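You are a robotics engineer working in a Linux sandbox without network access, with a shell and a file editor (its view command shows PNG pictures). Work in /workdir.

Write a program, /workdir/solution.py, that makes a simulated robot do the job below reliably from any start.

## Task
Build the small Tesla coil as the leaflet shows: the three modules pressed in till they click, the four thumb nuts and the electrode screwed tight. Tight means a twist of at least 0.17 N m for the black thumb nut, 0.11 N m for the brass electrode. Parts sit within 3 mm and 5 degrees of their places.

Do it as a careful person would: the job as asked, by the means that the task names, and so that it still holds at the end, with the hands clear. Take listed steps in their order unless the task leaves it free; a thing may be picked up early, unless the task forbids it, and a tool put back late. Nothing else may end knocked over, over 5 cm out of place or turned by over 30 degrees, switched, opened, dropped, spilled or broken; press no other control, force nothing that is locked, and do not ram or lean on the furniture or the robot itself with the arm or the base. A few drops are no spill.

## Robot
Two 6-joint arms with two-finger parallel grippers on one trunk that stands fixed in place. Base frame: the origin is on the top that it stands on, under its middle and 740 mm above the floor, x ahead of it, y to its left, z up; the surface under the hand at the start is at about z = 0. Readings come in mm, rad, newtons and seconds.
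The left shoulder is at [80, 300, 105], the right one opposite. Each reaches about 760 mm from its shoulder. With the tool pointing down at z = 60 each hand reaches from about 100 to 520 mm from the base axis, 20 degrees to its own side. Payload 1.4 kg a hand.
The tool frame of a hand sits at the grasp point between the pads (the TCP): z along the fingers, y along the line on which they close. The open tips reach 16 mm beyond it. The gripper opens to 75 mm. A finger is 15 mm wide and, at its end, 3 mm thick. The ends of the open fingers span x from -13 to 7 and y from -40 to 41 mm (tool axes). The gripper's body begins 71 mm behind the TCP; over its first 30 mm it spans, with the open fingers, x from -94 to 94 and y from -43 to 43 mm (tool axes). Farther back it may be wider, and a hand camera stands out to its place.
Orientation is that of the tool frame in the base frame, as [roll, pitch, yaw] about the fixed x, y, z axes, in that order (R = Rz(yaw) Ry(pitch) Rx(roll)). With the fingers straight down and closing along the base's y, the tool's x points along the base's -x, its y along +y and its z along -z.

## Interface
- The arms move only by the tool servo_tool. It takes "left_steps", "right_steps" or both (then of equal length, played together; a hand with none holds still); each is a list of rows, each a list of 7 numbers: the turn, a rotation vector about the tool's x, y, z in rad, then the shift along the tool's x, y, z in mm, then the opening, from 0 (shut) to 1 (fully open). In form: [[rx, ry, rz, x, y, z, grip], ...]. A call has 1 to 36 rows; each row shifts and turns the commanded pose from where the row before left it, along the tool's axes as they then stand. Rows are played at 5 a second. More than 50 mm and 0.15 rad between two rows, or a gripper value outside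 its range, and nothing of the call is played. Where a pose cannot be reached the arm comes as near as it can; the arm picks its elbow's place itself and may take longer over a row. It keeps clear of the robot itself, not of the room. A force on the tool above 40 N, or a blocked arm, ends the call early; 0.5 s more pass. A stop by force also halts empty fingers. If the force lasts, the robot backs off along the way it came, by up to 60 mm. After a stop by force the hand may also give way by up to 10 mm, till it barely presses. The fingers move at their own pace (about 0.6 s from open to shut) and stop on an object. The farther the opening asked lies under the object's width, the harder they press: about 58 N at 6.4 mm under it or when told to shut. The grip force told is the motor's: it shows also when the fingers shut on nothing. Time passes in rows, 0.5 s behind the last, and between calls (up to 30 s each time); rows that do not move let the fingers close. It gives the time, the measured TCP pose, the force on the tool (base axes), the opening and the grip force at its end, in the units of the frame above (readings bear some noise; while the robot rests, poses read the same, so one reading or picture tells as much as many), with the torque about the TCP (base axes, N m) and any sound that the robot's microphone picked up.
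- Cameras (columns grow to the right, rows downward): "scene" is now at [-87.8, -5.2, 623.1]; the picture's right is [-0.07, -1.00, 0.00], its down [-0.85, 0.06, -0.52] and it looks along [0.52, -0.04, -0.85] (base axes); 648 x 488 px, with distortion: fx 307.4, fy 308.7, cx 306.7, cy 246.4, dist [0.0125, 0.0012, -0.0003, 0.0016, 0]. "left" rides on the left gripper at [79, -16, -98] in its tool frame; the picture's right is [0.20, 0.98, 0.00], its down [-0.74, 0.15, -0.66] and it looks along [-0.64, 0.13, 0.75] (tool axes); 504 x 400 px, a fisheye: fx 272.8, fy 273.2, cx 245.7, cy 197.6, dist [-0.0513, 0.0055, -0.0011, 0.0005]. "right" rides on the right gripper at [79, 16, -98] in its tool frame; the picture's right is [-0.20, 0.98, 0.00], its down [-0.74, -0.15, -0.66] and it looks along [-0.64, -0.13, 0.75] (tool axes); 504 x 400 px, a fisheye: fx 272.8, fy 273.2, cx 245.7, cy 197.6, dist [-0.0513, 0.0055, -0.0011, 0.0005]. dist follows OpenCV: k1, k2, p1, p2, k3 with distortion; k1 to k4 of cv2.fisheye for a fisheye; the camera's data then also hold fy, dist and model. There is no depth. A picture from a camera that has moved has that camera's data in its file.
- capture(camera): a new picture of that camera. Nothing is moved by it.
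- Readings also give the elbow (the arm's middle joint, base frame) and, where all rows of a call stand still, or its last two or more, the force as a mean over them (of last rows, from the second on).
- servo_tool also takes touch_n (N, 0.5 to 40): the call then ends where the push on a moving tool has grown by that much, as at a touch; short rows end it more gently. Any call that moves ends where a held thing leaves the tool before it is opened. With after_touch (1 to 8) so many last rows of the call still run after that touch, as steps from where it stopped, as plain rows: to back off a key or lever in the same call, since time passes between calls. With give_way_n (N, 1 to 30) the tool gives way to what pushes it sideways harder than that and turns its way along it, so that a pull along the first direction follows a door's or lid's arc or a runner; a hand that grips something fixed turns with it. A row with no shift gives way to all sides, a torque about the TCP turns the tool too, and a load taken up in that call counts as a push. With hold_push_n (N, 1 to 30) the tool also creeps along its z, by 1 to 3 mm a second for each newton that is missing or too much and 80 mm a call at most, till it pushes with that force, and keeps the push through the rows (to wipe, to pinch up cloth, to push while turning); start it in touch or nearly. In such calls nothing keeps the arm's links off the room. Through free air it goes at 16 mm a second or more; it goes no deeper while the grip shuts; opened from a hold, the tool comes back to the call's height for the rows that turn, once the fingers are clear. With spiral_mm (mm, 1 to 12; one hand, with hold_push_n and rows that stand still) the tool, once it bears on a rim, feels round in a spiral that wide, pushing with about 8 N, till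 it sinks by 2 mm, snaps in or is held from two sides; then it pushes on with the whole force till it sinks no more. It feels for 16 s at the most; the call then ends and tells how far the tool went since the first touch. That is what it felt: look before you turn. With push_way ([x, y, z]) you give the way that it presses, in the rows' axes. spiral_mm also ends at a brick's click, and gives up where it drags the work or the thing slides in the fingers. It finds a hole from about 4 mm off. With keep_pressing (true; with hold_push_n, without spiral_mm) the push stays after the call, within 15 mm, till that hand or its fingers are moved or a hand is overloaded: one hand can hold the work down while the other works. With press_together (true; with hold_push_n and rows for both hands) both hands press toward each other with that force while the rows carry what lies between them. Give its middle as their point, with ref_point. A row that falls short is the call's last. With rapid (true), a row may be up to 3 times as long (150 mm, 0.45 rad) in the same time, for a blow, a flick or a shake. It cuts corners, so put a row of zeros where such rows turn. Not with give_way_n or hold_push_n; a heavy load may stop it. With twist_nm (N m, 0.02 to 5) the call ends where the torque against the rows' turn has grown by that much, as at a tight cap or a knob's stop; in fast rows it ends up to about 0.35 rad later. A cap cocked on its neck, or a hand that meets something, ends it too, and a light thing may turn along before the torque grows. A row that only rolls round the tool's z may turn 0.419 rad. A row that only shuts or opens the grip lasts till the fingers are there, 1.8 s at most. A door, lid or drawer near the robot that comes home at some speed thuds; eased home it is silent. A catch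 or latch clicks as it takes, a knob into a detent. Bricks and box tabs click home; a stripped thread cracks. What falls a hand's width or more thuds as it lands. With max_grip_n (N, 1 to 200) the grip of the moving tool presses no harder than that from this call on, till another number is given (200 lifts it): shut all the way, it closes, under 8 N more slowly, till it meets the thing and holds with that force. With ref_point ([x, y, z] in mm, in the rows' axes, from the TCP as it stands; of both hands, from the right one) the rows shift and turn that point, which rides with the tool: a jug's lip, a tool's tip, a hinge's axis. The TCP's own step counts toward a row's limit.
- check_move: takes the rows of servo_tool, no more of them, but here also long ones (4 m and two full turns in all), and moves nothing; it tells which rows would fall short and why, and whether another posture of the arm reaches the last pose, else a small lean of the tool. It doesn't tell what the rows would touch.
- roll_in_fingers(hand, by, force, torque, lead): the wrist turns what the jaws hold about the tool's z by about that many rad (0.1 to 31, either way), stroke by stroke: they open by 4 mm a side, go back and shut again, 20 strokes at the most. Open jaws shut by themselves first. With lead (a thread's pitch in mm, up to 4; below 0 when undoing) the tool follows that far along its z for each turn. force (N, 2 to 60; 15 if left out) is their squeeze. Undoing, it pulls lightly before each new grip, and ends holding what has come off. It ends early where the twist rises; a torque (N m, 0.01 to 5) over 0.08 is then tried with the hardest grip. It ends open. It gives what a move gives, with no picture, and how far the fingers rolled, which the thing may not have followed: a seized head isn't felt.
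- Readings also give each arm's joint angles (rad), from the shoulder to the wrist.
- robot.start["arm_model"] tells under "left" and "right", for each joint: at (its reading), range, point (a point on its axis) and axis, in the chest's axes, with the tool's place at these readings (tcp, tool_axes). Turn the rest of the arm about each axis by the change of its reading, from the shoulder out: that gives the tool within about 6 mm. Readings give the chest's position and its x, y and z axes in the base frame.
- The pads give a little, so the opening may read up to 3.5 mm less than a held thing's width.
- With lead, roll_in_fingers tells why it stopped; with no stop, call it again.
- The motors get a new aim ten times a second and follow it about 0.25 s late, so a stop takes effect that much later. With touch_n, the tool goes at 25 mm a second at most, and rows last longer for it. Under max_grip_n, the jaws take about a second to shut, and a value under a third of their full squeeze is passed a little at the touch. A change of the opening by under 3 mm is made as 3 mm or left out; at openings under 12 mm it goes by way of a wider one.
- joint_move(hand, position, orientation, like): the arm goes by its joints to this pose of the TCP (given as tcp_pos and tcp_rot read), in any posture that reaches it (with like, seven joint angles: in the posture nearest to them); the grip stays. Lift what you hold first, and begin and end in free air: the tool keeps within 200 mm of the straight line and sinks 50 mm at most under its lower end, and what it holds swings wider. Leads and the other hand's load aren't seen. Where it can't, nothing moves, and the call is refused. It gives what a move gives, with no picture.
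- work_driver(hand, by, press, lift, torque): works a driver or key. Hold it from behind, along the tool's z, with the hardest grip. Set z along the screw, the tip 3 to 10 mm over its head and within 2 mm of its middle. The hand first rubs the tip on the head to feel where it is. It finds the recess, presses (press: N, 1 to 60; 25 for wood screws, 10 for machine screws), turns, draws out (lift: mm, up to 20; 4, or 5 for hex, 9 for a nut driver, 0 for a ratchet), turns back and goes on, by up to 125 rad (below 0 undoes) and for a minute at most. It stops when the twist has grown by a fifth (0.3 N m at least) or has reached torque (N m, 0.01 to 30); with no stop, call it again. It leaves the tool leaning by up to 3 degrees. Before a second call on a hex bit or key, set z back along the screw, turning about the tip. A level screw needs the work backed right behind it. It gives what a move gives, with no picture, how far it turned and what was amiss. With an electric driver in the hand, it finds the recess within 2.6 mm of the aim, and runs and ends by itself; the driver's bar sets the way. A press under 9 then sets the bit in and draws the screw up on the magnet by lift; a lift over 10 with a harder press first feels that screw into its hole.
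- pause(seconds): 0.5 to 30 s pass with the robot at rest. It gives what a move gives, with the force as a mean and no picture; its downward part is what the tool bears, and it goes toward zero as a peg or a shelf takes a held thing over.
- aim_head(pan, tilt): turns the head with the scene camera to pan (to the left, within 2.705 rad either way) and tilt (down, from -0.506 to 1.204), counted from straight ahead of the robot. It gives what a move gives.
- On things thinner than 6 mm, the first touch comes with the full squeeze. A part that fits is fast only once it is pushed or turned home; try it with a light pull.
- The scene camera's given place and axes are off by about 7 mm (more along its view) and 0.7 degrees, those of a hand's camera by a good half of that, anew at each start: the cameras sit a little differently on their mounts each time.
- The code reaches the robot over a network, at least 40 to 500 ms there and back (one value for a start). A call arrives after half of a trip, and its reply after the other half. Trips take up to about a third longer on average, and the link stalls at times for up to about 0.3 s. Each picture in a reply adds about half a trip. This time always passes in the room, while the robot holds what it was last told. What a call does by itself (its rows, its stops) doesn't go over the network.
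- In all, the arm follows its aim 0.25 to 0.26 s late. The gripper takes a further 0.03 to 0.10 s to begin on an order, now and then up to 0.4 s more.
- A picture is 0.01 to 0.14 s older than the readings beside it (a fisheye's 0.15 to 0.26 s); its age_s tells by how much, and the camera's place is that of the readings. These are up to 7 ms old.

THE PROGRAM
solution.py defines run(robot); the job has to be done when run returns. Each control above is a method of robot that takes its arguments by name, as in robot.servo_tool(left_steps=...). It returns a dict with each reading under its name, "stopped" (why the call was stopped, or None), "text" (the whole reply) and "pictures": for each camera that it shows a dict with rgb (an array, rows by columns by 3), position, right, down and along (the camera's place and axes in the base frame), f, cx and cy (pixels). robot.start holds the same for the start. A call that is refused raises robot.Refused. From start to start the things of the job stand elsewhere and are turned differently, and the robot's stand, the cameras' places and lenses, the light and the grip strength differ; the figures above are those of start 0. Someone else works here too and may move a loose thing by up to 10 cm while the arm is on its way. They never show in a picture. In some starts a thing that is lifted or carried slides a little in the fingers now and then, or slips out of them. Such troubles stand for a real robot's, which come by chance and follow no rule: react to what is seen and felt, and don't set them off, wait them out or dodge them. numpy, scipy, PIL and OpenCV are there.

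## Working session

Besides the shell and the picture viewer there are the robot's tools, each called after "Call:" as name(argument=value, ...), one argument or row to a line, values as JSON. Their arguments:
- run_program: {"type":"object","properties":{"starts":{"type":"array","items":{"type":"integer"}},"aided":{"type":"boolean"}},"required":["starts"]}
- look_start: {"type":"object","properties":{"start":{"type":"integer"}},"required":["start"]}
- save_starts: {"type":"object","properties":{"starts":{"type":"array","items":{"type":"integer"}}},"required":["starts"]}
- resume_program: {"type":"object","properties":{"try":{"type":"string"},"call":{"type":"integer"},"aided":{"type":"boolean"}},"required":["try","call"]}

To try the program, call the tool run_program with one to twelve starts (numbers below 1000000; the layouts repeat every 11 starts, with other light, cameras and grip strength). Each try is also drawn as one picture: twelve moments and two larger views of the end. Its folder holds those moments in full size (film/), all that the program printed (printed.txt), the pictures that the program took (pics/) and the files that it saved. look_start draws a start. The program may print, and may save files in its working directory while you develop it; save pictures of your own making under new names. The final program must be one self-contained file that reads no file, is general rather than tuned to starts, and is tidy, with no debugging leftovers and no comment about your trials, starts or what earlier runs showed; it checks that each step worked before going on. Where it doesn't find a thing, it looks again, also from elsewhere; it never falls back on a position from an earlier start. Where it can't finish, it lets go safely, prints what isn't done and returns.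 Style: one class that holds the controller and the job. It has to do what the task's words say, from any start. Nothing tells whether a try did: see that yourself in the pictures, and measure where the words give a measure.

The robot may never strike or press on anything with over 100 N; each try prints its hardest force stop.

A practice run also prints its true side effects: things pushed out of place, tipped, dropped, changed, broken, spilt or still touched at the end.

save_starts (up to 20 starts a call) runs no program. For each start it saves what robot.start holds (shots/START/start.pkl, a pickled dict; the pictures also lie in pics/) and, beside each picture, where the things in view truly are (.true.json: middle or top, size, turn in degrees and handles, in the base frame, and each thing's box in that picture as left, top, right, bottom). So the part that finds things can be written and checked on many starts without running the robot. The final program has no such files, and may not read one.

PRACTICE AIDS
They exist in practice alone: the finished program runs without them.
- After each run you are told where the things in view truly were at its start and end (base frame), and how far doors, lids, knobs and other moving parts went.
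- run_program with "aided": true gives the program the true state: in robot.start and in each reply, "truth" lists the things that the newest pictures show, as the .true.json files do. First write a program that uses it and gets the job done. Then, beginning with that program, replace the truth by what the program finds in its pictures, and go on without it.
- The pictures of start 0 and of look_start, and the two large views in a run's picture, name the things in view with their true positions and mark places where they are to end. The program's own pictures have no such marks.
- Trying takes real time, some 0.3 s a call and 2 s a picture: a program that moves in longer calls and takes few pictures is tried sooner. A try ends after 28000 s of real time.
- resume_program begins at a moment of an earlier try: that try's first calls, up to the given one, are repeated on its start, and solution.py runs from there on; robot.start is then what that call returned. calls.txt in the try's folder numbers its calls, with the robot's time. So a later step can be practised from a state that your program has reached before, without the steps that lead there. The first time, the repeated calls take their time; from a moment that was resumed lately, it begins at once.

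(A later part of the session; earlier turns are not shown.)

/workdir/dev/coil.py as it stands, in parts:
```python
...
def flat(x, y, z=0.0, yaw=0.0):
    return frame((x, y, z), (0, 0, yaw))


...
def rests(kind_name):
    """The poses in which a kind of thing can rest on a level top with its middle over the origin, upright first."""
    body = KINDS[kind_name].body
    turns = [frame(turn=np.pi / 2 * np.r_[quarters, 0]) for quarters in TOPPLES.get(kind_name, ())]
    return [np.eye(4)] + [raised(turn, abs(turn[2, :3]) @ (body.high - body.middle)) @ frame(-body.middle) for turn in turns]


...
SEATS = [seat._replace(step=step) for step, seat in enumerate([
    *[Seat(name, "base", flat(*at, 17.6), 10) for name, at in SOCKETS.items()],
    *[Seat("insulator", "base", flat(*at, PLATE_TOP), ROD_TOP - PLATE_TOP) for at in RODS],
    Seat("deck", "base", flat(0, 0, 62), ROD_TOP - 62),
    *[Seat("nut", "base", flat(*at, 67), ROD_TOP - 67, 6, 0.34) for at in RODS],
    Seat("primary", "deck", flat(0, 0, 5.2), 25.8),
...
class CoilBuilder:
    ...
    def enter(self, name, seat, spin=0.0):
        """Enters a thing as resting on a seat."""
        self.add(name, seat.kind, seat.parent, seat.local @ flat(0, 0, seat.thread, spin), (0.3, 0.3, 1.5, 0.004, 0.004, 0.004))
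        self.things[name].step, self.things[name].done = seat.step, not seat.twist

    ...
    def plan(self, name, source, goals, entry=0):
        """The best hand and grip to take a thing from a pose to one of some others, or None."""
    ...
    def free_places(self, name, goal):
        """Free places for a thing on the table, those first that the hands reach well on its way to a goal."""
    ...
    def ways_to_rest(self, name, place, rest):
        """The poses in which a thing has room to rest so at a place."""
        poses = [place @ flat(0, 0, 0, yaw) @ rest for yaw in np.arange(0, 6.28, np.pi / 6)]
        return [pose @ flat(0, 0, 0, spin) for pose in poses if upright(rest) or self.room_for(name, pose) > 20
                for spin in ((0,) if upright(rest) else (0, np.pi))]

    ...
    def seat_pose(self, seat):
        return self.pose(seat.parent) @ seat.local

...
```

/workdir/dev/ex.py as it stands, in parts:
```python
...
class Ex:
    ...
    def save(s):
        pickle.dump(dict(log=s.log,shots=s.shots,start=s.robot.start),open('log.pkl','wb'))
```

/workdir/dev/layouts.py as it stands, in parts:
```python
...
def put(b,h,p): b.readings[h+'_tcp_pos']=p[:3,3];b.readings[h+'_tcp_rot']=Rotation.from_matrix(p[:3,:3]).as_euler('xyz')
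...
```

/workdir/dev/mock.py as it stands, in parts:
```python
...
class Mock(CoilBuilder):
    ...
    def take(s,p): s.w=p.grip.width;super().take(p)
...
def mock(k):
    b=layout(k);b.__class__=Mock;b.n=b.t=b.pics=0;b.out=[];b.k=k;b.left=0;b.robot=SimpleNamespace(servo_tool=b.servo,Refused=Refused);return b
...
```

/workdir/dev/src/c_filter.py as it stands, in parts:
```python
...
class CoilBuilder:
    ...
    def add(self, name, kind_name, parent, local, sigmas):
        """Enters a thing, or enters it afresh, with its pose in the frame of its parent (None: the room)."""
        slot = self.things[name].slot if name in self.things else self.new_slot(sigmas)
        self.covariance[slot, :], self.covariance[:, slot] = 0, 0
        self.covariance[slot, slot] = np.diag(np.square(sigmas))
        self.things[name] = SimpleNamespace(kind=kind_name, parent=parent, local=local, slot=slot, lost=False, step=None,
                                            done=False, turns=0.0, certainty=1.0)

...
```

```bash
cd /workdir; cat dev/src/e_job.py
```

```text
    # ------------------------------------------------------------ finding the kit

    def raise_hands(self):
        """Lifts both hands from where they start to where they hide little."""
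        rows = {}
        for hand in HANDS:
            start = self.reading(hand)
            up = flat(*start[:3, 3] + (0, 0, 70)) @ tool_turn(0, 0.35)
            way = [raised(start, 15), up, self.rest_pose(hand, (280, 300, 300, 0, 0.8)), self.rest_pose(hand)]
            rows[hand + "_steps"] = self.rows(hand, way, 35.0)
        longest = max(map(len, rows.values()))
        self.command("servo_tool", **{key: steps + [[0.0] * 6 + [1.0]] * (longest - len(steps)) for key, steps in rows.items()})

    def missing(self):
        return [name for name in NAMES if self.things[name].lost]

    def enter(self, name, seat, spin=0.0):
        """Enters a thing as resting on a seat."""
        self.add(name, seat.kind, seat.parent, seat.local @ flat(0, 0, seat.thread, spin), (0.3, 0.3, 1.5, 0.004, 0.004, 0.004))
        self.things[name].step, self.things[name].done = seat.step, not seat.twist

    def search_seat(self, view, camera, name, seat):
        """Looks whether a thing that was lost over a seat rests on it. A module that has not clicked counts as fallen."""
        before = self.things[name]
        vacant = all(np.linalg.norm(self.offset(other, seat)) > 9 for other in self.parts(seat.kind))
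        if vacant and np.linalg.norm(self.offset(name, seat)[:2]) < 20 and (before.step == seat.step or seat.kind not in SOCKETS):
            self.enter(name, seat)
            self.loosen(name, (0, 0, seat.thread, 0, 0, 0))
            fit = self.fit(view, camera, name)
            if not (fit and fit.good and fit.match > 0.33):
                self.things[name] = before

    def search_missing(self, view, camera):
        """Seeks in a picture all that has no known place: on the seat that is next, on the rack and on the table.

        What was lost during the job may have toppled, so a hand goes to look closely at any trace of it.
        """
        if "leaflet" in self.missing() and camera == "scene":
            self.search_leaflet(view)
        for seat, name in product(self.to_do()[:1] + STORE, self.missing()):
            if name in self.missing() and kind_of(name) == seat.kind and seat.parent in self.parts():
                self.search_seat(view, camera, name, seat)
        fallen = [name for name in self.missing() if self.surveyed and KINDS[kind_of(name)].widths]
        for kinds in (BEARERS, ("toroid", "secondary", "primary"), (TALLEST,), (*SOCKETS, "insulator", "electrode", "collar", "nut")):
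            names = [name for name in self.missing() if kind_of(name) in kinds and name not in fallen]
            if names:
                self.search(view, camera, names)
        for name, spot in [(name, spot) for name in fallen for spot in self.traces(view, camera, name)[:3]]:
            if name in self.missing() and all(other != name or np.linalg.norm(spot - at) > 20 for other, at in self.inspected):
                self.inspected.append((name, spot))
                self.attempt(self.inspect, name, spot)

    def survey(self):
        """Finds what is missing: with the head's camera, the hands moved out of its way, then with the hands' own.

        A hand's first looks at the kit also tell how far off its readings are.
        """
        self.inspected = []
        for name in self.missing():
            self.things[name].certainty = 0.0
        for place in RESTS:
            if self.missing():
                for hand in HANDS:
                    self.park(hand, place)
                self.search_missing(self.capture("scene"), "scene")
        for (hand, arm), outlook in product(self.arms.items(), OUTLOOKS):
            if not arm.held and (arm.outlooks < 2 or set(self.missing()) - {"leaflet"}):
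                self.attempt(self.look_out, hand, *outlook)
        for name in self.missing():
            self.things[name].lost = self.things[name].certainty < FAINT
        self.surveyed = True

    def look_out(self, hand, swing, roll):
        """Looks over the table with a hand's camera, from as low as is safe."""
        arm, side = self.arms[hand], 1 if hand == "left" else -1
        self.park(HANDS[hand == "left"])
        for (height, lean), out in product(((150, 0), (195, 0.2), (240, 0.4))[2 * ("secondary" in self.missing()):], (240, 200, 280)):
            pose = flat(*arm.foot[:2], height, side * swing) @ flat(out, 0) @ tool_turn(0, lean) @ flat(0, 0, 0, -side * roll)
            angles = self.angles(hand, pose)
            if joint_room(arm, angles) > 0.04 and self.clearance(hand, angles, self.obstacles(hand), arm.opening)[0] > 35:
                self.travel(hand, pose)
                view, arm.outlooks = self.capture(hand), arm.outlooks + 1
                self.study(view, hand)
                return self.search_missing(view, hand)

    def viewpoints(self, spot, distance):
        """A hand and two poses, well apart, from which its camera sees a spot."""
        options = []
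        for hand, back, lean, yaw in product(HANDS, (0, 50, 100), (0, 0.35, 0.7), np.arange(0, 6.28, np.pi / 6)):
            pose = frame(spot) @ tool_turn(yaw, lean) @ flat(0, 0, -distance - back)
            room, eye = joint_room(self.arms[hand], self.angles(hand, pose)), carry(pose, self.things[hand + " camera"].local[:3, 3])
            if room > 0.04 and not self.arms[hand].held:
                options.append((lean + 0.1 / room + back / 30, hand, pose, eye))
        things, chosen = [(self.body(name), self.pose(name)) for name in self.parts()], []
        for _, hand, pose, eye in sorted(options, key=lambda option: option[0]):
            if chosen and (hand != chosen[0][0] or np.linalg.norm(eye - chosen[0][2]) < 100):
                continue
            if cast(things, eye, unit(spot - eye)[None])[0][0] > np.linalg.norm(spot - eye) - 10 and min(self.clearance(
                    hand, self.angles(hand, pose), self.obstacles(hand, parked=True), self.arms[hand].opening)) > 15:
                chosen.append((hand, pose, eye))
        return [choice[:2] for choice in chosen[:2]]

    def inspect(self, name, spot):
        """Looks closely from two sides whether a lost thing is at a spot."""
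        shots, body = [], self.body(name)
        for hand, pose in self.viewpoints(spot, 50 + max(body.reach, body.high[2] - 10)):
            self.park(HANDS[hand == "left"])
            self.travel(hand, pose)
            view = self.capture(hand)
            self.study(view, hand)
            shots.append(self.shot(view, hand, kind_of(name)))
        if shots:
            self.recognise(name, shots, spot)

    def check_table(self):
        """Looks whether the things on the table still stand where they stood, and enters anew those that are elsewhere."""
        view = self.capture("scene")
        for name in self.parts():
            thing = self.things[name]
            fit = thing.parent is None and name != "leaflet" and self.fit(view, "scene", name)
            if fit and not fit.good and fit.fill < 0.5:
                thing.lost = True
                self.search(view, "scene", [name])
                thing.lost = False

    def confirm(self, hand, name, *others):
        """Looks at a thing. If it is not where it was, it counts as lost; so does its whole pile, if none of that is seen."""
        seen = self.look(hand, name, *others)
        firm = any(seen[other] for other in seen if self.bottom(other) == self.bottom(name))
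        if seen[name] is False and not (firm and name == self.bottom(name)):
            self.things[name if firm else self.bottom(name)].lost = True
            raise RuntimeError(f"the {name} is not where it was")

    def doubt(self, name, distance):
        """Allows for a thing having been pushed over the table."""
        name = self.bottom(name)
        turn = distance / (30 + self.body(name).reach) if self.has_heading(name) else 0
        self.loosen(name, (distance, distance, 0, 0, 0, turn))

    # ------------------------------------------------------------ choosing hands and grips

    def holds(self, hand, grip, poses, rise):
        """Those of a thing's poses at which a hand's joints allow this grip, as (cost, pose), cheapest first."""
        arm, found = self.arms[hand], []
        for pose in poses:
            tool = pose @ grip.tool
            if tool[2, 2] < -0.4 and joint_room(arm, arm_angles(arm, tool)) > -0.1 and all(
                    carry(tool, body.corners)[..., 2].min() > least for body, least in ((fingers(grip.opening), 2), (arm.bulk, 5))):
                low, high = (self.angles(hand, raised(tool, height)) for height in (0, rise))
                room = min(joint_room(arm, low), joint_room(arm, high))
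                barred = any(other == hand and np.abs(low - angles).max() < 0.15 for other, angles in self.barred)
                if room > 0.03 and not barred and carry(arm_links(arm, low)[3], WRIST.corners)[..., 2].min() > 45:
                    found.append((0.03 / room + 0.15 * abs(low[5]) + 0.5 * abs(low[4]), pose))
        return sorted(found, key=lambda hold: hold[0])

    def best_hold(self, hand, name, grip, holds, rise):
        """The cheapest of the holds that leaves room for the hand on its way down."""
        obstacles, best = self.obstacles(hand, name, parked=True), (np.inf, None)
        for cost, pose in holds:
            if cost >= best[0]:
                break
            rooms = np.full(2, np.inf)
            for height in (0, rise / 2, rise):
                if rooms[0] > 1:
                    angles = self.angles(hand, raised(pose @ grip.tool, height))
                    rooms = np.minimum(rooms, self.clearance(hand, angles, obstacles, grip.width + 16, droop=25))
            cost += 3 / rooms[0] + max(20 - rooms[1], 0) / 5 if rooms[0] > 1 else np.inf
            if cost < best[0]:
                best = (cost, pose)
        return best

    def plan(self, name, source, goals, entry=0):
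        """The best hand and grip to take a thing from a pose to one of some others, or None."""
        rise = KINDS[kind_of(name)].rise + (0 if upright(source) else 12)
        rises, options, best = (rise, max(rise, entry + HOVER)), [], None
        for hand, grip in product(HANDS, (grips if upright(source) else slanting_grips)(kind_of(name))):
            takes = self.holds(hand, grip, alike(name, source), rises[0])
            puts = self.holds(hand, grip, goals, rises[1]) if takes else []
            if puts:
                options.append((grip.cost + takes[0][0] + puts[0][0], hand, grip, takes, puts))
        for least, hand, grip, takes, puts in sorted(options, key=lambda option: option[0]):
            if best and least >= best.cost:
                break
            take = self.best_hold(hand, name, grip, takes, rises[0])
            put = self.best_hold(hand, name, grip, puts, rises[1]) if take[0] < np.inf else take
            cost = grip.cost + take[0] + put[0]
            if cost < np.inf and KINDS[kind_of(name)].turn and upright(source) and take[1][:3, 0] @ put[1][:3, 0] < 0:
                cost += 2  # it would be turned end for end
            if cost < (best.cost if best else np.inf):
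                best = Plan(cost, name, hand, grip, take[1], put[1], rises[0])
        return best

    def plan_seating(self, name, seat, source=None):
        return self.plan(name, self.pose(name) if source is None else source, alike(name, self.seat_pose(seat)), seat.entry)

    def room_for(self, name, pose):
        """How far a thing would be from all else on the table."""
        others = [(self.body(other), self.pose(other)) for other in self.parts() if other != name]
        others += [self.arm_bodies(hand)[0] for hand in HANDS]
        return min(distance_between(self.body(name), pose, *other, 60) for other in others)

    def free_places(self, name, goal):
        """Free places for a thing on the table, those first that the hands reach well on its way to a goal."""
        source, places = self.pose(name), []
        for x, y in product(range(140, 440, 30), range(-360, 361, 30)):
            pose = flat(x, y, 0, yaw_of(goal))
            room = self.room_for(name, pose)
            reaches = [[np.linalg.norm(at[:2, 3] - self.arms[hand].foot[:2]) for at in (source, goal, pose)] for hand in HANDS]
            strain = sum(max(abs(min(reaches, key=lambda reach: reach[end])[2] - 270), 80) for end in (0, 1))
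            if room > 20:
                places.append((strain + 2000 / room + np.linalg.norm(pose[:3, 3] - source[:3, 3]) / 10, pose))
        return [pose for _, pose in sorted(places, key=lambda place: place[0])]

    def ways_to_rest(self, name, place, rest):
        """The poses in which a thing has room to rest so at a place."""
        poses = [place @ flat(0, 0, 0, yaw) @ rest for yaw in np.arange(0, 6.28, np.pi / 6)]
        return [pose @ flat(0, 0, 0, spin) for pose in poses if upright(rest) or self.room_for(name, pose) > 20
                for spin in ((0,) if upright(rest) else (0, np.pi))]

    def plan_stopover(self, name, seat):
        """The plan to set a thing on a place of the table from which it can be taken to its seat, or None."""
        best = (np.inf, None)
        for tried, pose in enumerate(self.free_places(name, self.seat_pose(seat))[:30]):
            first = self.plan(name, self.pose(name), alike(name, pose))
            second = first and self.plan_seating(name, seat, pose)
            if second and first.cost + second.cost < best[0]:
                best = (first.cost + second.cost, first)
            if best[0] < 3 + tried / 2:
                break
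        return best[1]

    def plan_righting(self, name, seat):
        """The plan to stand a toppled thing up on the table, or else to lay it so that this can be done next; or None."""

        def handy(pose):
            slant = 0.7 if pose[2, 2] < -0.5 else -0.7
            steep = [grip for grip in slanting_grips(kind_of(name)) if abs(grip.tool[2, 2] - slant) < 0.05]
            return any(cost < 1 and self.best_hold(hand, name, grip, [(cost, at)], HOVER)[0] < 2 for hand, grip in product(HANDS, steep)
                       for cost, at in self.holds(hand, grip, alike(name, pose), 2 * HOVER))

        places = self.free_places(name, self.seat_pose(seat))
        for rest, first in product(rests(kind_of(name)), (0, 24)):
            goals = [pose for place in places[first:first + 24:3] for pose in self.ways_to_rest(name, place, rest)]
            plan = self.plan(name, self.pose(name), goals if upright(rest) else list(filter(handy, goals)))
            if plan:
                return plan
        return None

    def plan_fishing(self, name, _seat):
        """The plan to pinch a thing from above, as deep as its surroundings allow, however it lies; or None."""
        pose, body, rise = self.pose(name), self.body(name), 2.5 * HOVER
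        points, (x, y, z) = carry(pose, cloud_of(body)), carry(pose, body.middle)
        for tips in np.linspace(max(z - 5, points[:, 2].max() - 25), points[:, 2].max() - 5, 5):
            plans = []
            for hand, yaw, lean in product(HANDS, np.arange(0, 6.28, np.pi / 12), (0, 0.35)):
                tool = flat(x, y, tips) @ tool_turn(yaw, lean) @ flat(0, 0, -FINGER_LENGTH)
                width = np.ptp(points @ tool[:3, 1]) + 8
                grip = Grip(inverse(pose) @ tool, width, min(width + 22, FULL_OPENING), width / 5 + lean)
                cost = grip.cost + self.best_hold(hand, name, grip, self.holds(hand, grip, [pose] * int(width < 68), rise), rise)[0]
                if cost < np.inf and self.clearance(hand, self.angles(hand, tool), self.obstacles(hand, name, True), 8)[0] > 2:
                    plans.append(Plan(cost, name, hand, grip, pose, None, rise))
            if plans:
                return min(plans, key=lambda plan: plan.cost)
        return None

    def plan_clearing(self, name, seat):
        """The plan to move one of a thing's neighbours on the table out of the hand's way, or None."""
        pose = self.pose(name)
        gaps = {other: distance_between(self.body(name), pose, self.body(other), self.pose(other), 45) for other in self.parts()
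                if other != name and self.things[other].parent is None and KINDS[kind_of(other)].widths and upright(self.pose(other))}
        for other in sorted((other for other in gaps if gaps[other] < 45), key=gaps.get):
            places = [place for place in self.free_places(other, self.seat_pose(seat)) if np.linalg.norm(gap(place, pose)[:2]) > 130]
            if plan := self.plan(other, self.pose(other), [goal for place in places[:24:3] for goal in alike(other, place)]):
                return plan
        return None

    # ------------------------------------------------------------ taking and placing

    def take(self, plan):
        """Goes to a thing, looking on the way down, grips it and lifts it."""
        name, hand, grip, arm = plan.name, plan.hand, plan.grip, self.arms[plan.hand]

        def aim(height):
            return raised(spun_like(name, self.pose(name), plan.take) @ grip.tool, height)

        thing, blind = self.things[name], plan.put is None
        thing.certainty *= not blind
        self.misses[name] += 1
        self.park(HANDS[hand == "left"])
        arm.opening = grip.opening
        self.travel(hand, aim(plan.rise))
        for height, tolerance, doubt in ((plan.rise - HOVER + 8, 2.5, 3.0), (0, 1.8, 1.0), (0, 1.2, 0.5)):
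            self.doubt(name, doubt)
            self.confirm(hand, name)
            if np.linalg.norm(gap(aim(0), self.pose(hand))[:2]) > (25 if height else 12):
                raise RuntimeError(f"the {name} has been moved")
            self.settle(hand, aim(height), tolerance, touch_n=15)
        thing.local = thing.local @ inverse(self.pose(name)) @ spun_like(name, self.pose(name), plan.take)
        self.follow(hand, [], opening=0, max_grip_n=25 if blind else 200)
        thing.lost = True  # unless the fingers have it
        self.check_grip(hand, name, grip.width, grip.width - 9.5 if blind else 4)
        thing.lost, self.misses[name], arm.held, arm.held_width = False, 0, name, self.readings[hand + "_width"] + 1.5
        self.hand_over(name, hand)
        self.centre_in_fingers(name, grip)
        self.glide(hand, raised(self.pose(hand), plan.rise))

    def centre_in_fingers(self, name, grip):
        """The pads have pushed a thing to their middle and turned it parallel to them."""
        thing = self.things[name]
        step = gap(inverse(grip.tool), thing.local)
        thing.local = nudge(thing.local, step * (0, 0, 0, 1, 0, 1), np.zeros(3))
        thing.local[1, 3] = inverse(grip.tool)[1, 3]
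        self.loosen(name, (0.4, 0.6, 0.4, 0.005, 0.01, 0.005))

    def seat_pose(self, seat):
        return self.pose(seat.parent) @ seat.local

    def offset(self, name, seat):
        """Where a thing's foot is from its seat, in the axes of the seat's parent."""
        return (inverse(self.pose(seat.parent)) @ self.pose(name) - seat.local)[:3, 3]

    def over_seat(self, name, seat, model, height):
        """The tool's pose that holds a thing so far over the mouth of its seat."""
        up = (seat.entry + height) * self.pose(seat.parent)[:3, 2]
        return frame(up) @ spun_like(name, self.seat_pose(seat), model) @ inverse(self.things[name].local)

    def line_up(self, hand, seat, model):
        """Brings the held thing by sight from over its seat to just short of it.

        Each move ends downward, so that the joints' friction does not take the hand aside when it goes on down.
        """
        name = self.arms[hand].held
        for height, tolerance, doubt in ((8, 2.0, 1.0), (3, 1.0, 0.3), (3, 0.9, 0.2)) if seat.parent else ((15, 2.5, 1.0),):
            self.loosen(name, doubt * np.array((1, 0.3, 1, 0.003, 0.02, 0.003)))
            if seat.parent:
                self.doubt(seat.parent, doubt)
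                self.confirm(hand, seat.parent, name)
            else:
                self.look(hand, name)
            self.settle(hand, self.over_seat(name, seat, model, height), tolerance, run_up=(7, 6, 3))

    def press(self, hand, force, rows=3, **options):
        """Pushes straight down with a force."""
        way = [float(v) for v in -self.pose(hand)[2, :3]]
        still = [[0.0] * 6 + [self.arms[hand].opening / FULL_OPENING]] * rows
        return self.command("servo_tool", **{hand + "_steps": still}, hold_push_n=force, push_way=way, **options)

    def ease(self, hand):
        """Takes the strain out of an arm that bears on something: a stop at a touch sets its aim to where it is."""
        self.glide(hand, raised(self.pose(hand), -3), 1.0, touch_n=0.5)

    def lower(self, hand, seat):
        """Lowers the held thing onto its seat, feeling round where it lands on the rim. Tells whether it got there."""
        name, clicks = self.arms[hand].held, seat.parent and seat.kind in SOCKETS

        def height():
            return self.offset(name, seat)[2] - seat.thread

        for _ in range(3):
            before = height()
            self.press(hand, 3, min(int(before / 3) + 4, 36))
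            if height() > before - 3 or height() < 3.5:
                break
        heard = ""
        if seat.parent and height() > 4:
            reply = self.press(hand, 28 if clicks else 10, spiral_mm=3)
            heard = reply.get("heard") or ""
            if not reply["stopped"]:
                self.ease(hand)
        if clicks and "snap" not in heard and height() < 4.5:
            heard = self.press(hand, 30, 10).get("heard") or ""
            self.press(hand, 1, 5)
        return "snap" in heard if clicks else height() < (4 if self.things[name].certainty > CLEAR else 20)

    def let_go(self, hand, seat):
        """Leaves the held thing on its seat, lifts the hand and looks whether the thing stays."""
        name, self.arms[hand].held = self.arms[hand].held, None
        unclear = self.things[name].certainty <= CLEAR
        if seat.parent:
            self.enter(name, seat, yaw_of(spun_like(name, np.eye(4), inverse(self.seat_pose(seat)) @ self.pose(name))))
        else:
            self.add(name, seat.kind, None, levelled(name, self.pose(name), seat.local), (0, 0, 0.1, 0.001, 0.001, 0))
            self.doubt(name, 2)
        rise = max(KINDS[seat.kind].rise, seat.entry - seat.thread - KINDS[seat.kind].tips + HOVER) + 12 * (not seat.parent)
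        self.glide(hand, raised(self.pose(hand), rise), opening=self.readings[hand + "_width"] + 15)
        if unclear:
            self.things[name].lost = True
            return self.survey()
        self.confirm(hand, name)
        if seat.parent and self.offset(name, seat)[2] > seat.thread + 3.5:
            self.things[name].step = None
            raise RuntimeError(f"the {name} is not all the way down")

    def place(self, hand, seat, model):
        """Carries the held thing to a seat or a place on the table, where it is to stand like the model."""
        name = self.arms[hand].held
        self.travel(hand, self.over_seat(name, seat, model, HOVER))
        for _ in range(3):
            self.line_up(hand, seat, model)
            if self.lower(hand, seat):
                return self.let_go(hand, seat)
            self.glide(hand, self.over_seat(name, seat, model, 15))
            self.loosen(name, SLIDE / 2)
        raise RuntimeError(f"the {name} does not go in")

    def put_down(self, hand):
        """Sets what a hand holds on a free place of the table, upright if it can."""
        name = self.arms[hand].held
        grip = Grip(inverse(self.things[name].local), self.arms[hand].held_width, self.arms[hand].held_width, 0)
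        self.park(HANDS[hand == "left"])
        for rest, place in product(rests(kind_of(name)), self.free_places(name, self.rest_pose(hand))[:60]):
            cost, pose = self.best_hold(hand, name, grip, self.holds(hand, grip, self.ways_to_rest(name, place, rest), HOVER), HOVER)
            if cost < 4:
                return self.place(hand, Seat(kind_of(name), None, pose, 0), pose)
        raise RuntimeError(f"there is no place to set the {name} down")

    def on_seat(self, seat):
        """The thing that has been put on a seat, or None."""
        return next((name for name in self.parts(seat.kind) if self.things[name].step == seat.step), None)

    def next_move(self, seat):
        """The plan that brings a thing nearer to a seat, and whether it gets there. It goes to the table first if its pose
        is not clear, if it has toppled or if no one hand can do it; so may a neighbour that is in the way."""
        loose = [name for name in self.parts(seat.kind) if self.things[name].step is None]
        if not loose or seat.parent not in self.parts():
            raise RuntimeError(f"the {seat.parent if loose else seat.kind} is not to be seen")
        loose.sort(key=lambda name: np.linalg.norm(self.offset(name, seat)))
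        clear = [name for name in loose if self.things[name].certainty > CLEAR]
        free = [name for name in loose if self.things[name].parent is None]
        doubtful = [name for name in free if name not in clear or self.misses[name] > 2]
        standing = [name for name in clear if upright(self.pose(name))]
        toppled = [name for name in clear if name not in standing]
        for planner, names in ((self.plan_fishing, doubtful), (self.plan_righting, toppled), (self.plan_seating, standing),
                               (self.plan_stopover, standing), (self.plan_clearing, free), (self.plan_fishing, free)):
            for name in names:
                if plan := planner(name, seat):
                    return plan, planner == self.plan_seating
        self.barred.clear()
        for name in loose:
            self.things[name].lost = True
        raise RuntimeError(f"no hand can take a {seat.kind} to its place")

    def fill(self, seat):
        """Puts a thing on a seat."""
        for _ in range(7):
            self.check_table()
            plan, seating = self.next_move(seat)
            self.take(plan)
            if seating:
                return self.place(plan.hand, seat, plan.put)
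            if plan.put is None:
                self.put_down(plan.hand)
            else:
                self.place(plan.hand, Seat(kind_of(plan.name), None, plan.put, 0), plan.put)
        raise RuntimeError(f"the {seat.kind} does not get to its place")
```

```bash
cd /workdir; cat dev/t51b.py dev/t51d.py; nproc; cat runs/041_start51/printed.txt | head -30; ls runs/041_start51
```

```text
from mock import *
for yaw in (-100,80):
    b=mock(7)
    for n,s in (('driver',0),('tank',1)): b.enter(n,SEATS[s])
    p=flat(352,275,0,np.radians(yaw))@rests('bridge')[1];b.add('bridge','bridge',None,p,np.zeros(6));print('fins',f(p[:3,2]))
    for k in range(3):
        t=time.time();q=CoilBuilder.plan_righting(b,'bridge',SEATS[2])
        print('  ',q and (q.hand,round(q.cost,1),q.grip.width,f(q.put[:3,3],0),f(q.put[:3,2],2)),f'{time.time()-t:.0f}s',flush=True)
        if not q or upright(q.put): break
        b.add('bridge','bridge',None,q.put,np.zeros(6))
from mock import *
b=mock(7)
for n,s in (('driver',0),('tank',1)): b.enter(n,SEATS[s])
b.add('bridge','bridge',None,flat(160,162,0,np.radians(-100)),np.zeros(6))
for pl in (b.plan_seating,b.plan_stopover,b.plan_clearing,b.plan_fishing):
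    t=time.time();q=pl('bridge',SEATS[2]);print(pl.__name__,q and (q.hand,round(q.cost,1),q.grip.width,f((q.take@q.grip.tool)[:3,2],2)),f'{time.time()-t:.0f}s',flush=True)
2
Setback: the bridge is not where it was.
Setback: the bridge does not get to its place.
Setback: the bridge slipped out of the fingers.
Setback: the bridge does not get to its place.
Setback: the bridge does not get to its place.
Setback: the left hand met something.
Setback: the bridge does not get to its place.
Setback: the bridge does not get to its place.
Setback: the bridge does not get to its place.
Not done: bridge not in place, insulator not in place, insulator not in place, insulator not in place, insulator not in place, deck not in place, nut not in place, nut not in place, nut not in place, nut not in place, primary not in place, secondary not in place, collar not in place, toroid not in place, electrode not in place.
calls.txt
film
film.png
pics
printed.txt
solution.py
```

```bash
cd /workdir/dev; (timeout 100 python3 t51b.py > /tmp/t51b.out 2>&1 &) ; grep -n "^CLEAR\|^FAINT\|^HOVER" src/*.py; grep -n "def rests" -A22 src/b_parts.py; grep -n "def slanting_grips" -A28 src/b_parts.py; grep -n "def recognise" -A48 src/c_filter.py; cat mock.py | head -40; sed -n 120,183p src/f_screw.py; sleep 25; cat /tmp/t51b.out
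```

```text
src/b_parts.py:13:HOVER, STAND_OFF = 22.0, 85.0  # how far a hand stays over a thing, or beside it, before it closes in
src/c_filter.py:10:CLEAR, FAINT = 0.17, 0.05  # the certainties from which a fallen thing's pose is known, and only its place
87:def rests(kind_name):
88-    """The poses in which a kind of thing can rest on a level top with its middle over the origin, upright first."""
89-    body = KINDS[kind_name].body
90-    turns = [frame(turn=np.pi / 2 * np.r_[quarters, 0]) for quarters in TOPPLES.get(kind_name, ())]
91-    return [np.eye(4)] + [raised(turn, abs(turn[2, :3]) @ (body.high - body.middle)) @ frame(-body.middle) for turn in turns]
92-
93-
94-def headings(kind_name, rest, stride):
95-    """The turns about the vertical, a stride apart, in which a thing that rests so looks different."""
96-    return np.arange(0, 6.28 if abs(rest[2, 2]) < 0.5 else KINDS[kind_name].turn or stride, stride)
97-
98-
99-def upright(pose):
100-    return pose[2, 2] > 0.85
101-
102-
103-def flipped(name, pose):
104-    return pose @ frame((0, 0, KINDS[kind_of(name)].body.high[2]), (np.pi, 0, 0))
105-
106-
107-def alike(name, pose):
108-    """The poses in which a thing looks as it does in this one; a round one that lies has its y axis level in them."""
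109-    turn = KINDS[kind_of(name)].turn
282:def slanting_grips(kind_name):
283-    """Grips from all sides for a toppled thing, with the fingertips past its middle and short of what it lies on."""
284-    spec, found = KINDS[kind_name], []
285-    low, high = spec.body.low, spec.body.high
286-    ways = [(np.eye(4), spec.widths[1], 0), (frame(turn=(np.pi / 2, 0, 0)), high[2] - low[2] / 2, 2)]
287-    ways += [(flat(0, 0, 0, np.pi / 2), spec.widths[0], 0)] * bool(spec.turn)
288-    for (way, width, cost), quarter, lean in product(ways, range(4), (0, 18, 36, 45, 54, 72)):
289-        turn = way @ tool_turn(0, np.radians(90 * quarter + lean))
290-        wide, along = turn[:3, 0], turn[:3, 2]
291-        height = high[2] if cost else low[2] + spec.top - np.clip(1.5 * along[2], -1, 1) * (spec.tips - low[2])
292-        middle = np.array((0, 0, height / 2))
293-        room = np.where(along > 0, high - middle, middle - low * (1, 1, 0)) - 6 * np.abs(wide) - 3
294-        depth = min(12, *(room / np.maximum(np.abs(along), 1e-9))[np.abs(along) > 0.5])
295-        if width < 60 and depth > 1:
296-            found.append(Grip(frame(middle) @ turn @ flat(0, 0, depth - FINGER_LENGTH), width, min(width + 22, FULL_OPENING), cost))
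297-    return found
309:    def recognise(self, name, shots, spot):
310-        """Enters how close pictures show a thing at a spot: any way up, level or leaning. It is found if that is clear."""
311-        kind_name, body = kind_of(name), self.body(name)
312-        floor, play = max(spot[2] - (body.high - body.middle).min(), 0), 1 + KINDS[kind_name].radius / 10
313-        rough, fine = np.array((2 + 2.5 * play, 2 + 2.5 * play, 2, 0, 0, 0.13)), np.array((play, play, 3, 0.08, 0.08, 0.08))
314-
315-        def rate(level, pose, *stages):
316-            for sigmas in stages:
317-                pose = cover(shots, body, pose, sigmas)[1]
318-            match, worth, pose = fit_to_all(shots, body, pose, fine)
319-            worth += 3 * sum(pin_evidence(shot, body, pose, *PINS[kind_name]) for shot in shots if kind_name in PINS)
320-            return SimpleNamespace(worth=worth, match=match, pose=pose, level=level)
321-
322-        def leant(pose, angle, way):
323-            pose = nudge(pose, angle * np.array((0, 0, 0, np.cos(way), np.sin(way), 0)), carry(pose, body.middle))
324-            return raised(pose, floor - carry(pose, cloud_of(body))[:, 2].min())
325-
326-        levels = [flat(*spot[:2], 0, yaw) @ rest for rest in rests(kind_name) for yaw in headings(kind_name, rest, np.pi / 9)]
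327-        hits = [rate(level, raised(level, floor), rough, fine) for level in levels]
328-        for angle in (0.6, 0.25):
329-            first = max(hits, key=lambda hit: hit.worth)
330-            if first.match < 0.45:
331-                hits += [rate(first.level, leant(first.pose, angle * min(1, 50 / body.reach), way), rough, 2 * fine, fine)
332-                         for way in np.arange(0, 6.28, np.pi / 5)]
333-        best = max(hits, key=lambda hit: hit.worth)
334-        pose, level = best.pose, levelled(name, best.pose, best.level)
335-        on_table = abs(carry(pose, body.middle)[2] - carry(level, body.middle)[2]) < 4 and pose[2, :3] @ level[2, :3] > 0.992
336-        certainty = best.match * cover(shots, body, pose, np.zeros(6))[0] * (1 if best.match > 0.3 else 0.5)
337-        if certainty > self.things[name].certainty:
338-            self.add(name, kind_name, None, level if on_table else pose, np.zeros(6))
339-            self.loosen(name, (0, 0, 0.3, 0.005, 0.005, 0) if on_table else (0, 0, 1.5, 0.04, 0.04, 0))
340-            self.doubt(name, 3)
341-            self.things[name].certainty, self.things[name].lost = certainty, certainty <= CLEAR
342-
343-    def search_leaflet(self, view):
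344-        """Finds the leaflet by its foot and lower sides, where white paper borders on the table's green."""
345-        along, up = np.linspace(-195, 195, 14), np.linspace(10, 110, 7)
346-        inner, outer = (np.vstack([np.c_[along, np.full((14, 2), foot)]] + [np.c_[0 * up + x, 0.36 * up - 96, up] for x in (-side, side)])
347-                        for foot, side in (((-93, 8), 202), ((-106, 0), 218)))
348-        colours = cv2.blur(view.rgb, (3, 3))
349-        green = greenness(colours).astype(np.float32)
350-        paper = np.clip((colours.min(2) - 100) / 50, 0, 1) * (1 - green)
351-        best, to_camera = flat(580, 0, 0, -np.pi / 2), inverse(self.pose("scene camera"))
352-        for scale, count in ((1, 20000), (0.25, 3000), (0.06, 1000)):
353-            poses = nudged_many(best, np.random.default_rng(0).normal(size=(count, 6)) * scale * (70, 200, 0, 0, 0, 0.25))
354-            inside, outside = (read_at(image, project(view, carry_many(to_camera @ poses, points)))[..., 0]
355-                               for image, points in ((paper, inner), ((green + 1 - paper) / 2, outer)))
356-            score = (inside * outside).mean(1)
357-            best = poses[score.argmax()]
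"""Flow test on the true layouts with an ideal robot and no pictures."""
import sys; sys.path.insert(0,'/workdir/dev')
from layouts import *
class Refused(Exception): pass
class Mock(CoilBuilder):
    def capture(s,c): s.n+=1;s.t+=1.3;s.pics+=1
    def study(s,v,c,*names): return {n:True for n in names}
    def check_table(s): s.capture(0)
    def search_missing(s,v,c): pass
    def raise_hands(s): pass
    def place(s,h,seat,m): s.seat=seat;s.out.append(seat.kind[:3]+h[0].upper()+('' if seat.parent else '*'));super().place(h,seat,m)
    def take(s,p): s.w=p.grip.width;super().take(p)
    def steady(s,h,n): w=s.w;s.w=37.5;s.dump('steady',h,n);super().steady(h,n);s.w=w;s.out.append(f(np.degrees(s.angles(h)),0))
    def turn_tight(s,n,seat,p): s.w=p.grip.width;s.cur=(n,seat);s.out.append(f'{p.hand[0]}{np.degrees(p.spins[0]-p.spins[-1]):.0f}');super().turn_tight(n,seat,p)
    def report(s,t):
        s.out.append('\n   '+t)
        if t.startswith('Setback'):
            s.left-=1
            if s.left<0: raise Cap()
    def dump(s,tag,*a):
        d={k:v for k,v in s.__dict__.items() if k not in('robot',)};pickle.dump((d,a),open(f'/tmp/st/{s.k}_{s.n}_{tag}.pkl','wb'));s.out.append(f'<{s.k}_{s.n}_{tag}>')
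    def travel(s,h,p):
        t=time.time()
        try: super().travel(h,p)
        except RuntimeError: s.dump('travel',h,p);raise
        if time.time()-t>4: s.out.append(f'(travel {time.time()-t:.0f}s)')
    def plan_stopover(s,n,seat):
        t=time.time();r=super().plan_stopover(n,seat)
        if not r: s.dump('plan',n,seat)
        if time.time()-t>4: s.out.append(f'(stop {time.time()-t:.0f}s)')
        return r
    def plan_righting(s,n,seat):
        t=time.time();p=super().plan_righting(n,seat)
        if not p: s.dump('right',n,seat)
        else:
            L=lambda T:f'{np.degrees(np.arccos(-T[2,2]))*-np.sign(T[2,0]):.0f}'
            s.out.append(f'[{time.time()-t:.0f}s c{p.cost:.1f} w{p.grip.width:.0f} {L(p.take@p.grip.tool)}>{L(p.put@p.grip.tool)} z{p.put[2,2]:.0f}]')
        return p
    def servo(s,**a):
        s.n+=1;r={'stopped':None}
            self.back_away(other)

    # ------------------------------------------------------------ the job

    def free_hands(self):
        """Opens the fingers, unless they carry something, and draws the hands back a little."""
        for hand, arm in self.arms.items():
            pose = self.pose(hand)
            if pose[2, 3] < 300 and pose[2, 2] > -0.25 and not arm.held:
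                self.back_away(hand)
            elif pose[2, 3] < 300:
                opening = None if arm.held else max(arm.opening, self.readings[hand + "_width"] + 14 * (arm.opening == 0))
                self.glide(hand, raised(pose, 25), opening=opening)

    def attempt(self, action, *arguments):
        """Runs an action, and frees the hands if it meets a setback. Tells whether it went well."""
        try:
            action(*arguments)
            return True
        except (RuntimeError, self.robot.Refused) as setback:
            self.report(f"Setback: {setback}.")
        with suppress(RuntimeError, self.robot.Refused):
            self.free_hands()
        return False

    def report(self, text):
        print(text)

    def to_do(self):
        """The seats that are not done, in the leaflet's order."""
        return [seat for seat in SEATS if not (self.on_seat(seat) and self.things[self.on_seat(seat)].done)]

    def empty_hands(self):
        for hand, arm in self.arms.items():
            if arm.held:
                self.put_down(hand)

    def advance(self):
        """Goes on with the job from wherever it stands."""
        self.survey()
        self.empty_hands()
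        while seats := self.to_do():
            (self.screw if self.on_seat(seats[0]) else self.fill)(seats[0])

    def withdraw(self):
        self.empty_hands()
        for hand in HANDS:
            self.park(hand)

    def build(self):
        self.raise_hands()
        self.attempt(self.survey)
        left = []  # how many seats were not done at each setback
        while not self.attempt(self.advance):
            left.append(len(self.to_do()))
            if len(left) - left.index(min(left)) > 8:
                break
        any(self.attempt(self.withdraw) for _ in range(3))
        undone = [f"{seat.kind} not {'tight' if self.on_seat(seat) else 'in place'}" for seat in self.to_do()]
        self.report("Not done: " + ", ".join(undone) + "." if undone else "The coil is built.")


def run(robot):
    CoilBuilder(robot).build()
fins [-1.0 0.2 0.0]
   ('left', np.float64(3.9), 46, '[380 30 0]', '[0.00 0.00 1.00]') 1s
fins [1.0 -0.2 0.0]
   ('left', np.float64(1.3), 46, '[386 282 15]', '[-0.34 0.94 0.00]') 2s
   ('left', np.float64(3.9), 46, '[380 30 0]', '[0.00 0.00 1.00]') 2s
```

```bash
cd /workdir/dev; cat > t51e.py <<'E'
from mock import *
b=mock(7)
for n,s in (('driver',0),('tank',1)): b.enter(n,SEATS[s])
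L=lambda T:f'{np.degrees(np.arccos(-T[2,2]))*-np.sign(T[2,0]):.0f}'
for yaw in (-160,-130,-100,-70,-40,80):
    p=flat(379,246,0,np.radians(yaw))@rests('bridge')[1];b.add('bridge','bridge',None,p,np.zeros(6));print('fins',f(p[:3,2]))
    places=b.free_places('bridge',b.seat_pose(SEATS[2]))
    for tag,some in (('0',places[:24:3]),('24',places[24:48:3]),('all',places)):
        t=time.time();q=b.plan('bridge',p,[g for pl in some for g in b.ways_to_rest('bridge',pl,np.eye(4))])
        print('  ',tag,len(some),q and (q.hand,round(float(q.cost),1),q.grip.width,L(q.take@q.grip.tool),L(q.put@q.grip.tool),f(q.put[:3,3],0)),f'{time.time()-t:.0f}s',flush=True)
E
timeout 60 python3 t51e.py; ls ../runs/041_start51/pics | sed -n 100,135p | tr '\n' ' '
```

```text
fins [-0.3 0.9 0.0]
   0 8 None 1s
   24 8 None 1s
   all 80 None 3s
fins [-0.8 0.6 0.0]
   0 8 None 1s
   24 8 ('left', 4.4, 46, '45', '-45', '[350 -60 0]') 1s
   all 80 ('left', 2.5, 46, '45', '-45', '[350 -30 0]') 3s
fins [-1.0 0.2 0.0]
   0 8 None 0s
   24 8 None 0s
   all 80 None 2s
fins [-0.9 -0.3 0.0]
   0 8 None 0s
   24 8 None 0s
   all 80 None 2s
fins [-0.6 -0.8 0.0]
   0 8 None 1s
   24 8 None 1s
   all 80 None 4s
fins [1.0 -0.2 0.0]
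   0 8 None 0s
   24 8 None 0s
   all 80 None 0s
146_scene.png 148_left.json 148_left.png 150_left.json 150_left.png 152_left.json 152_left.png 157_left.json 157_left.png 163_left.json 163_left.png 164_scene.json 164_scene.png 166_left.json 166_left.png 168_left.json 168_left.png 170_left.json 170_left.png 174_left.json 174_left.png 180_left.json 180_left.png 181_scene.json 181_scene.png 183_left.json 183_left.png 185_left.json 185_left.png 187_left.json 187_left.png 191_left.json 191_left.png 196_left.json 196_left.png 198_scene.json 
```

```bash
cd /workdir; python3 - <<'E'
from PIL import Image
import glob
fs=sorted(glob.glob('runs/041_start51/pics/*.png'))
sel=[f for f in fs if 100<=int(f.split('/')[-1].split('_')[0])<=135]
print([f.split('/')[-1] for f in sel])
sel=sel[:12]
W=Image.new('RGB',(504*4,400*3))
for i,f in enumerate(sel): W.paste(Image.open(f).resize((504,400)),(504*(i%4),400*(i//4)))
W.save('/tmp/m51.png')
E
```

```text
['101_left.png', '107_scene.png', '109_left.png', '111_left.png', '112_scene.png', '114_left.png', '116_left.png', '118_left.png', '123_left.png', '128_left.png', '129_scene.png', '131_left.png', '133_left.png', '135_left.png']
```

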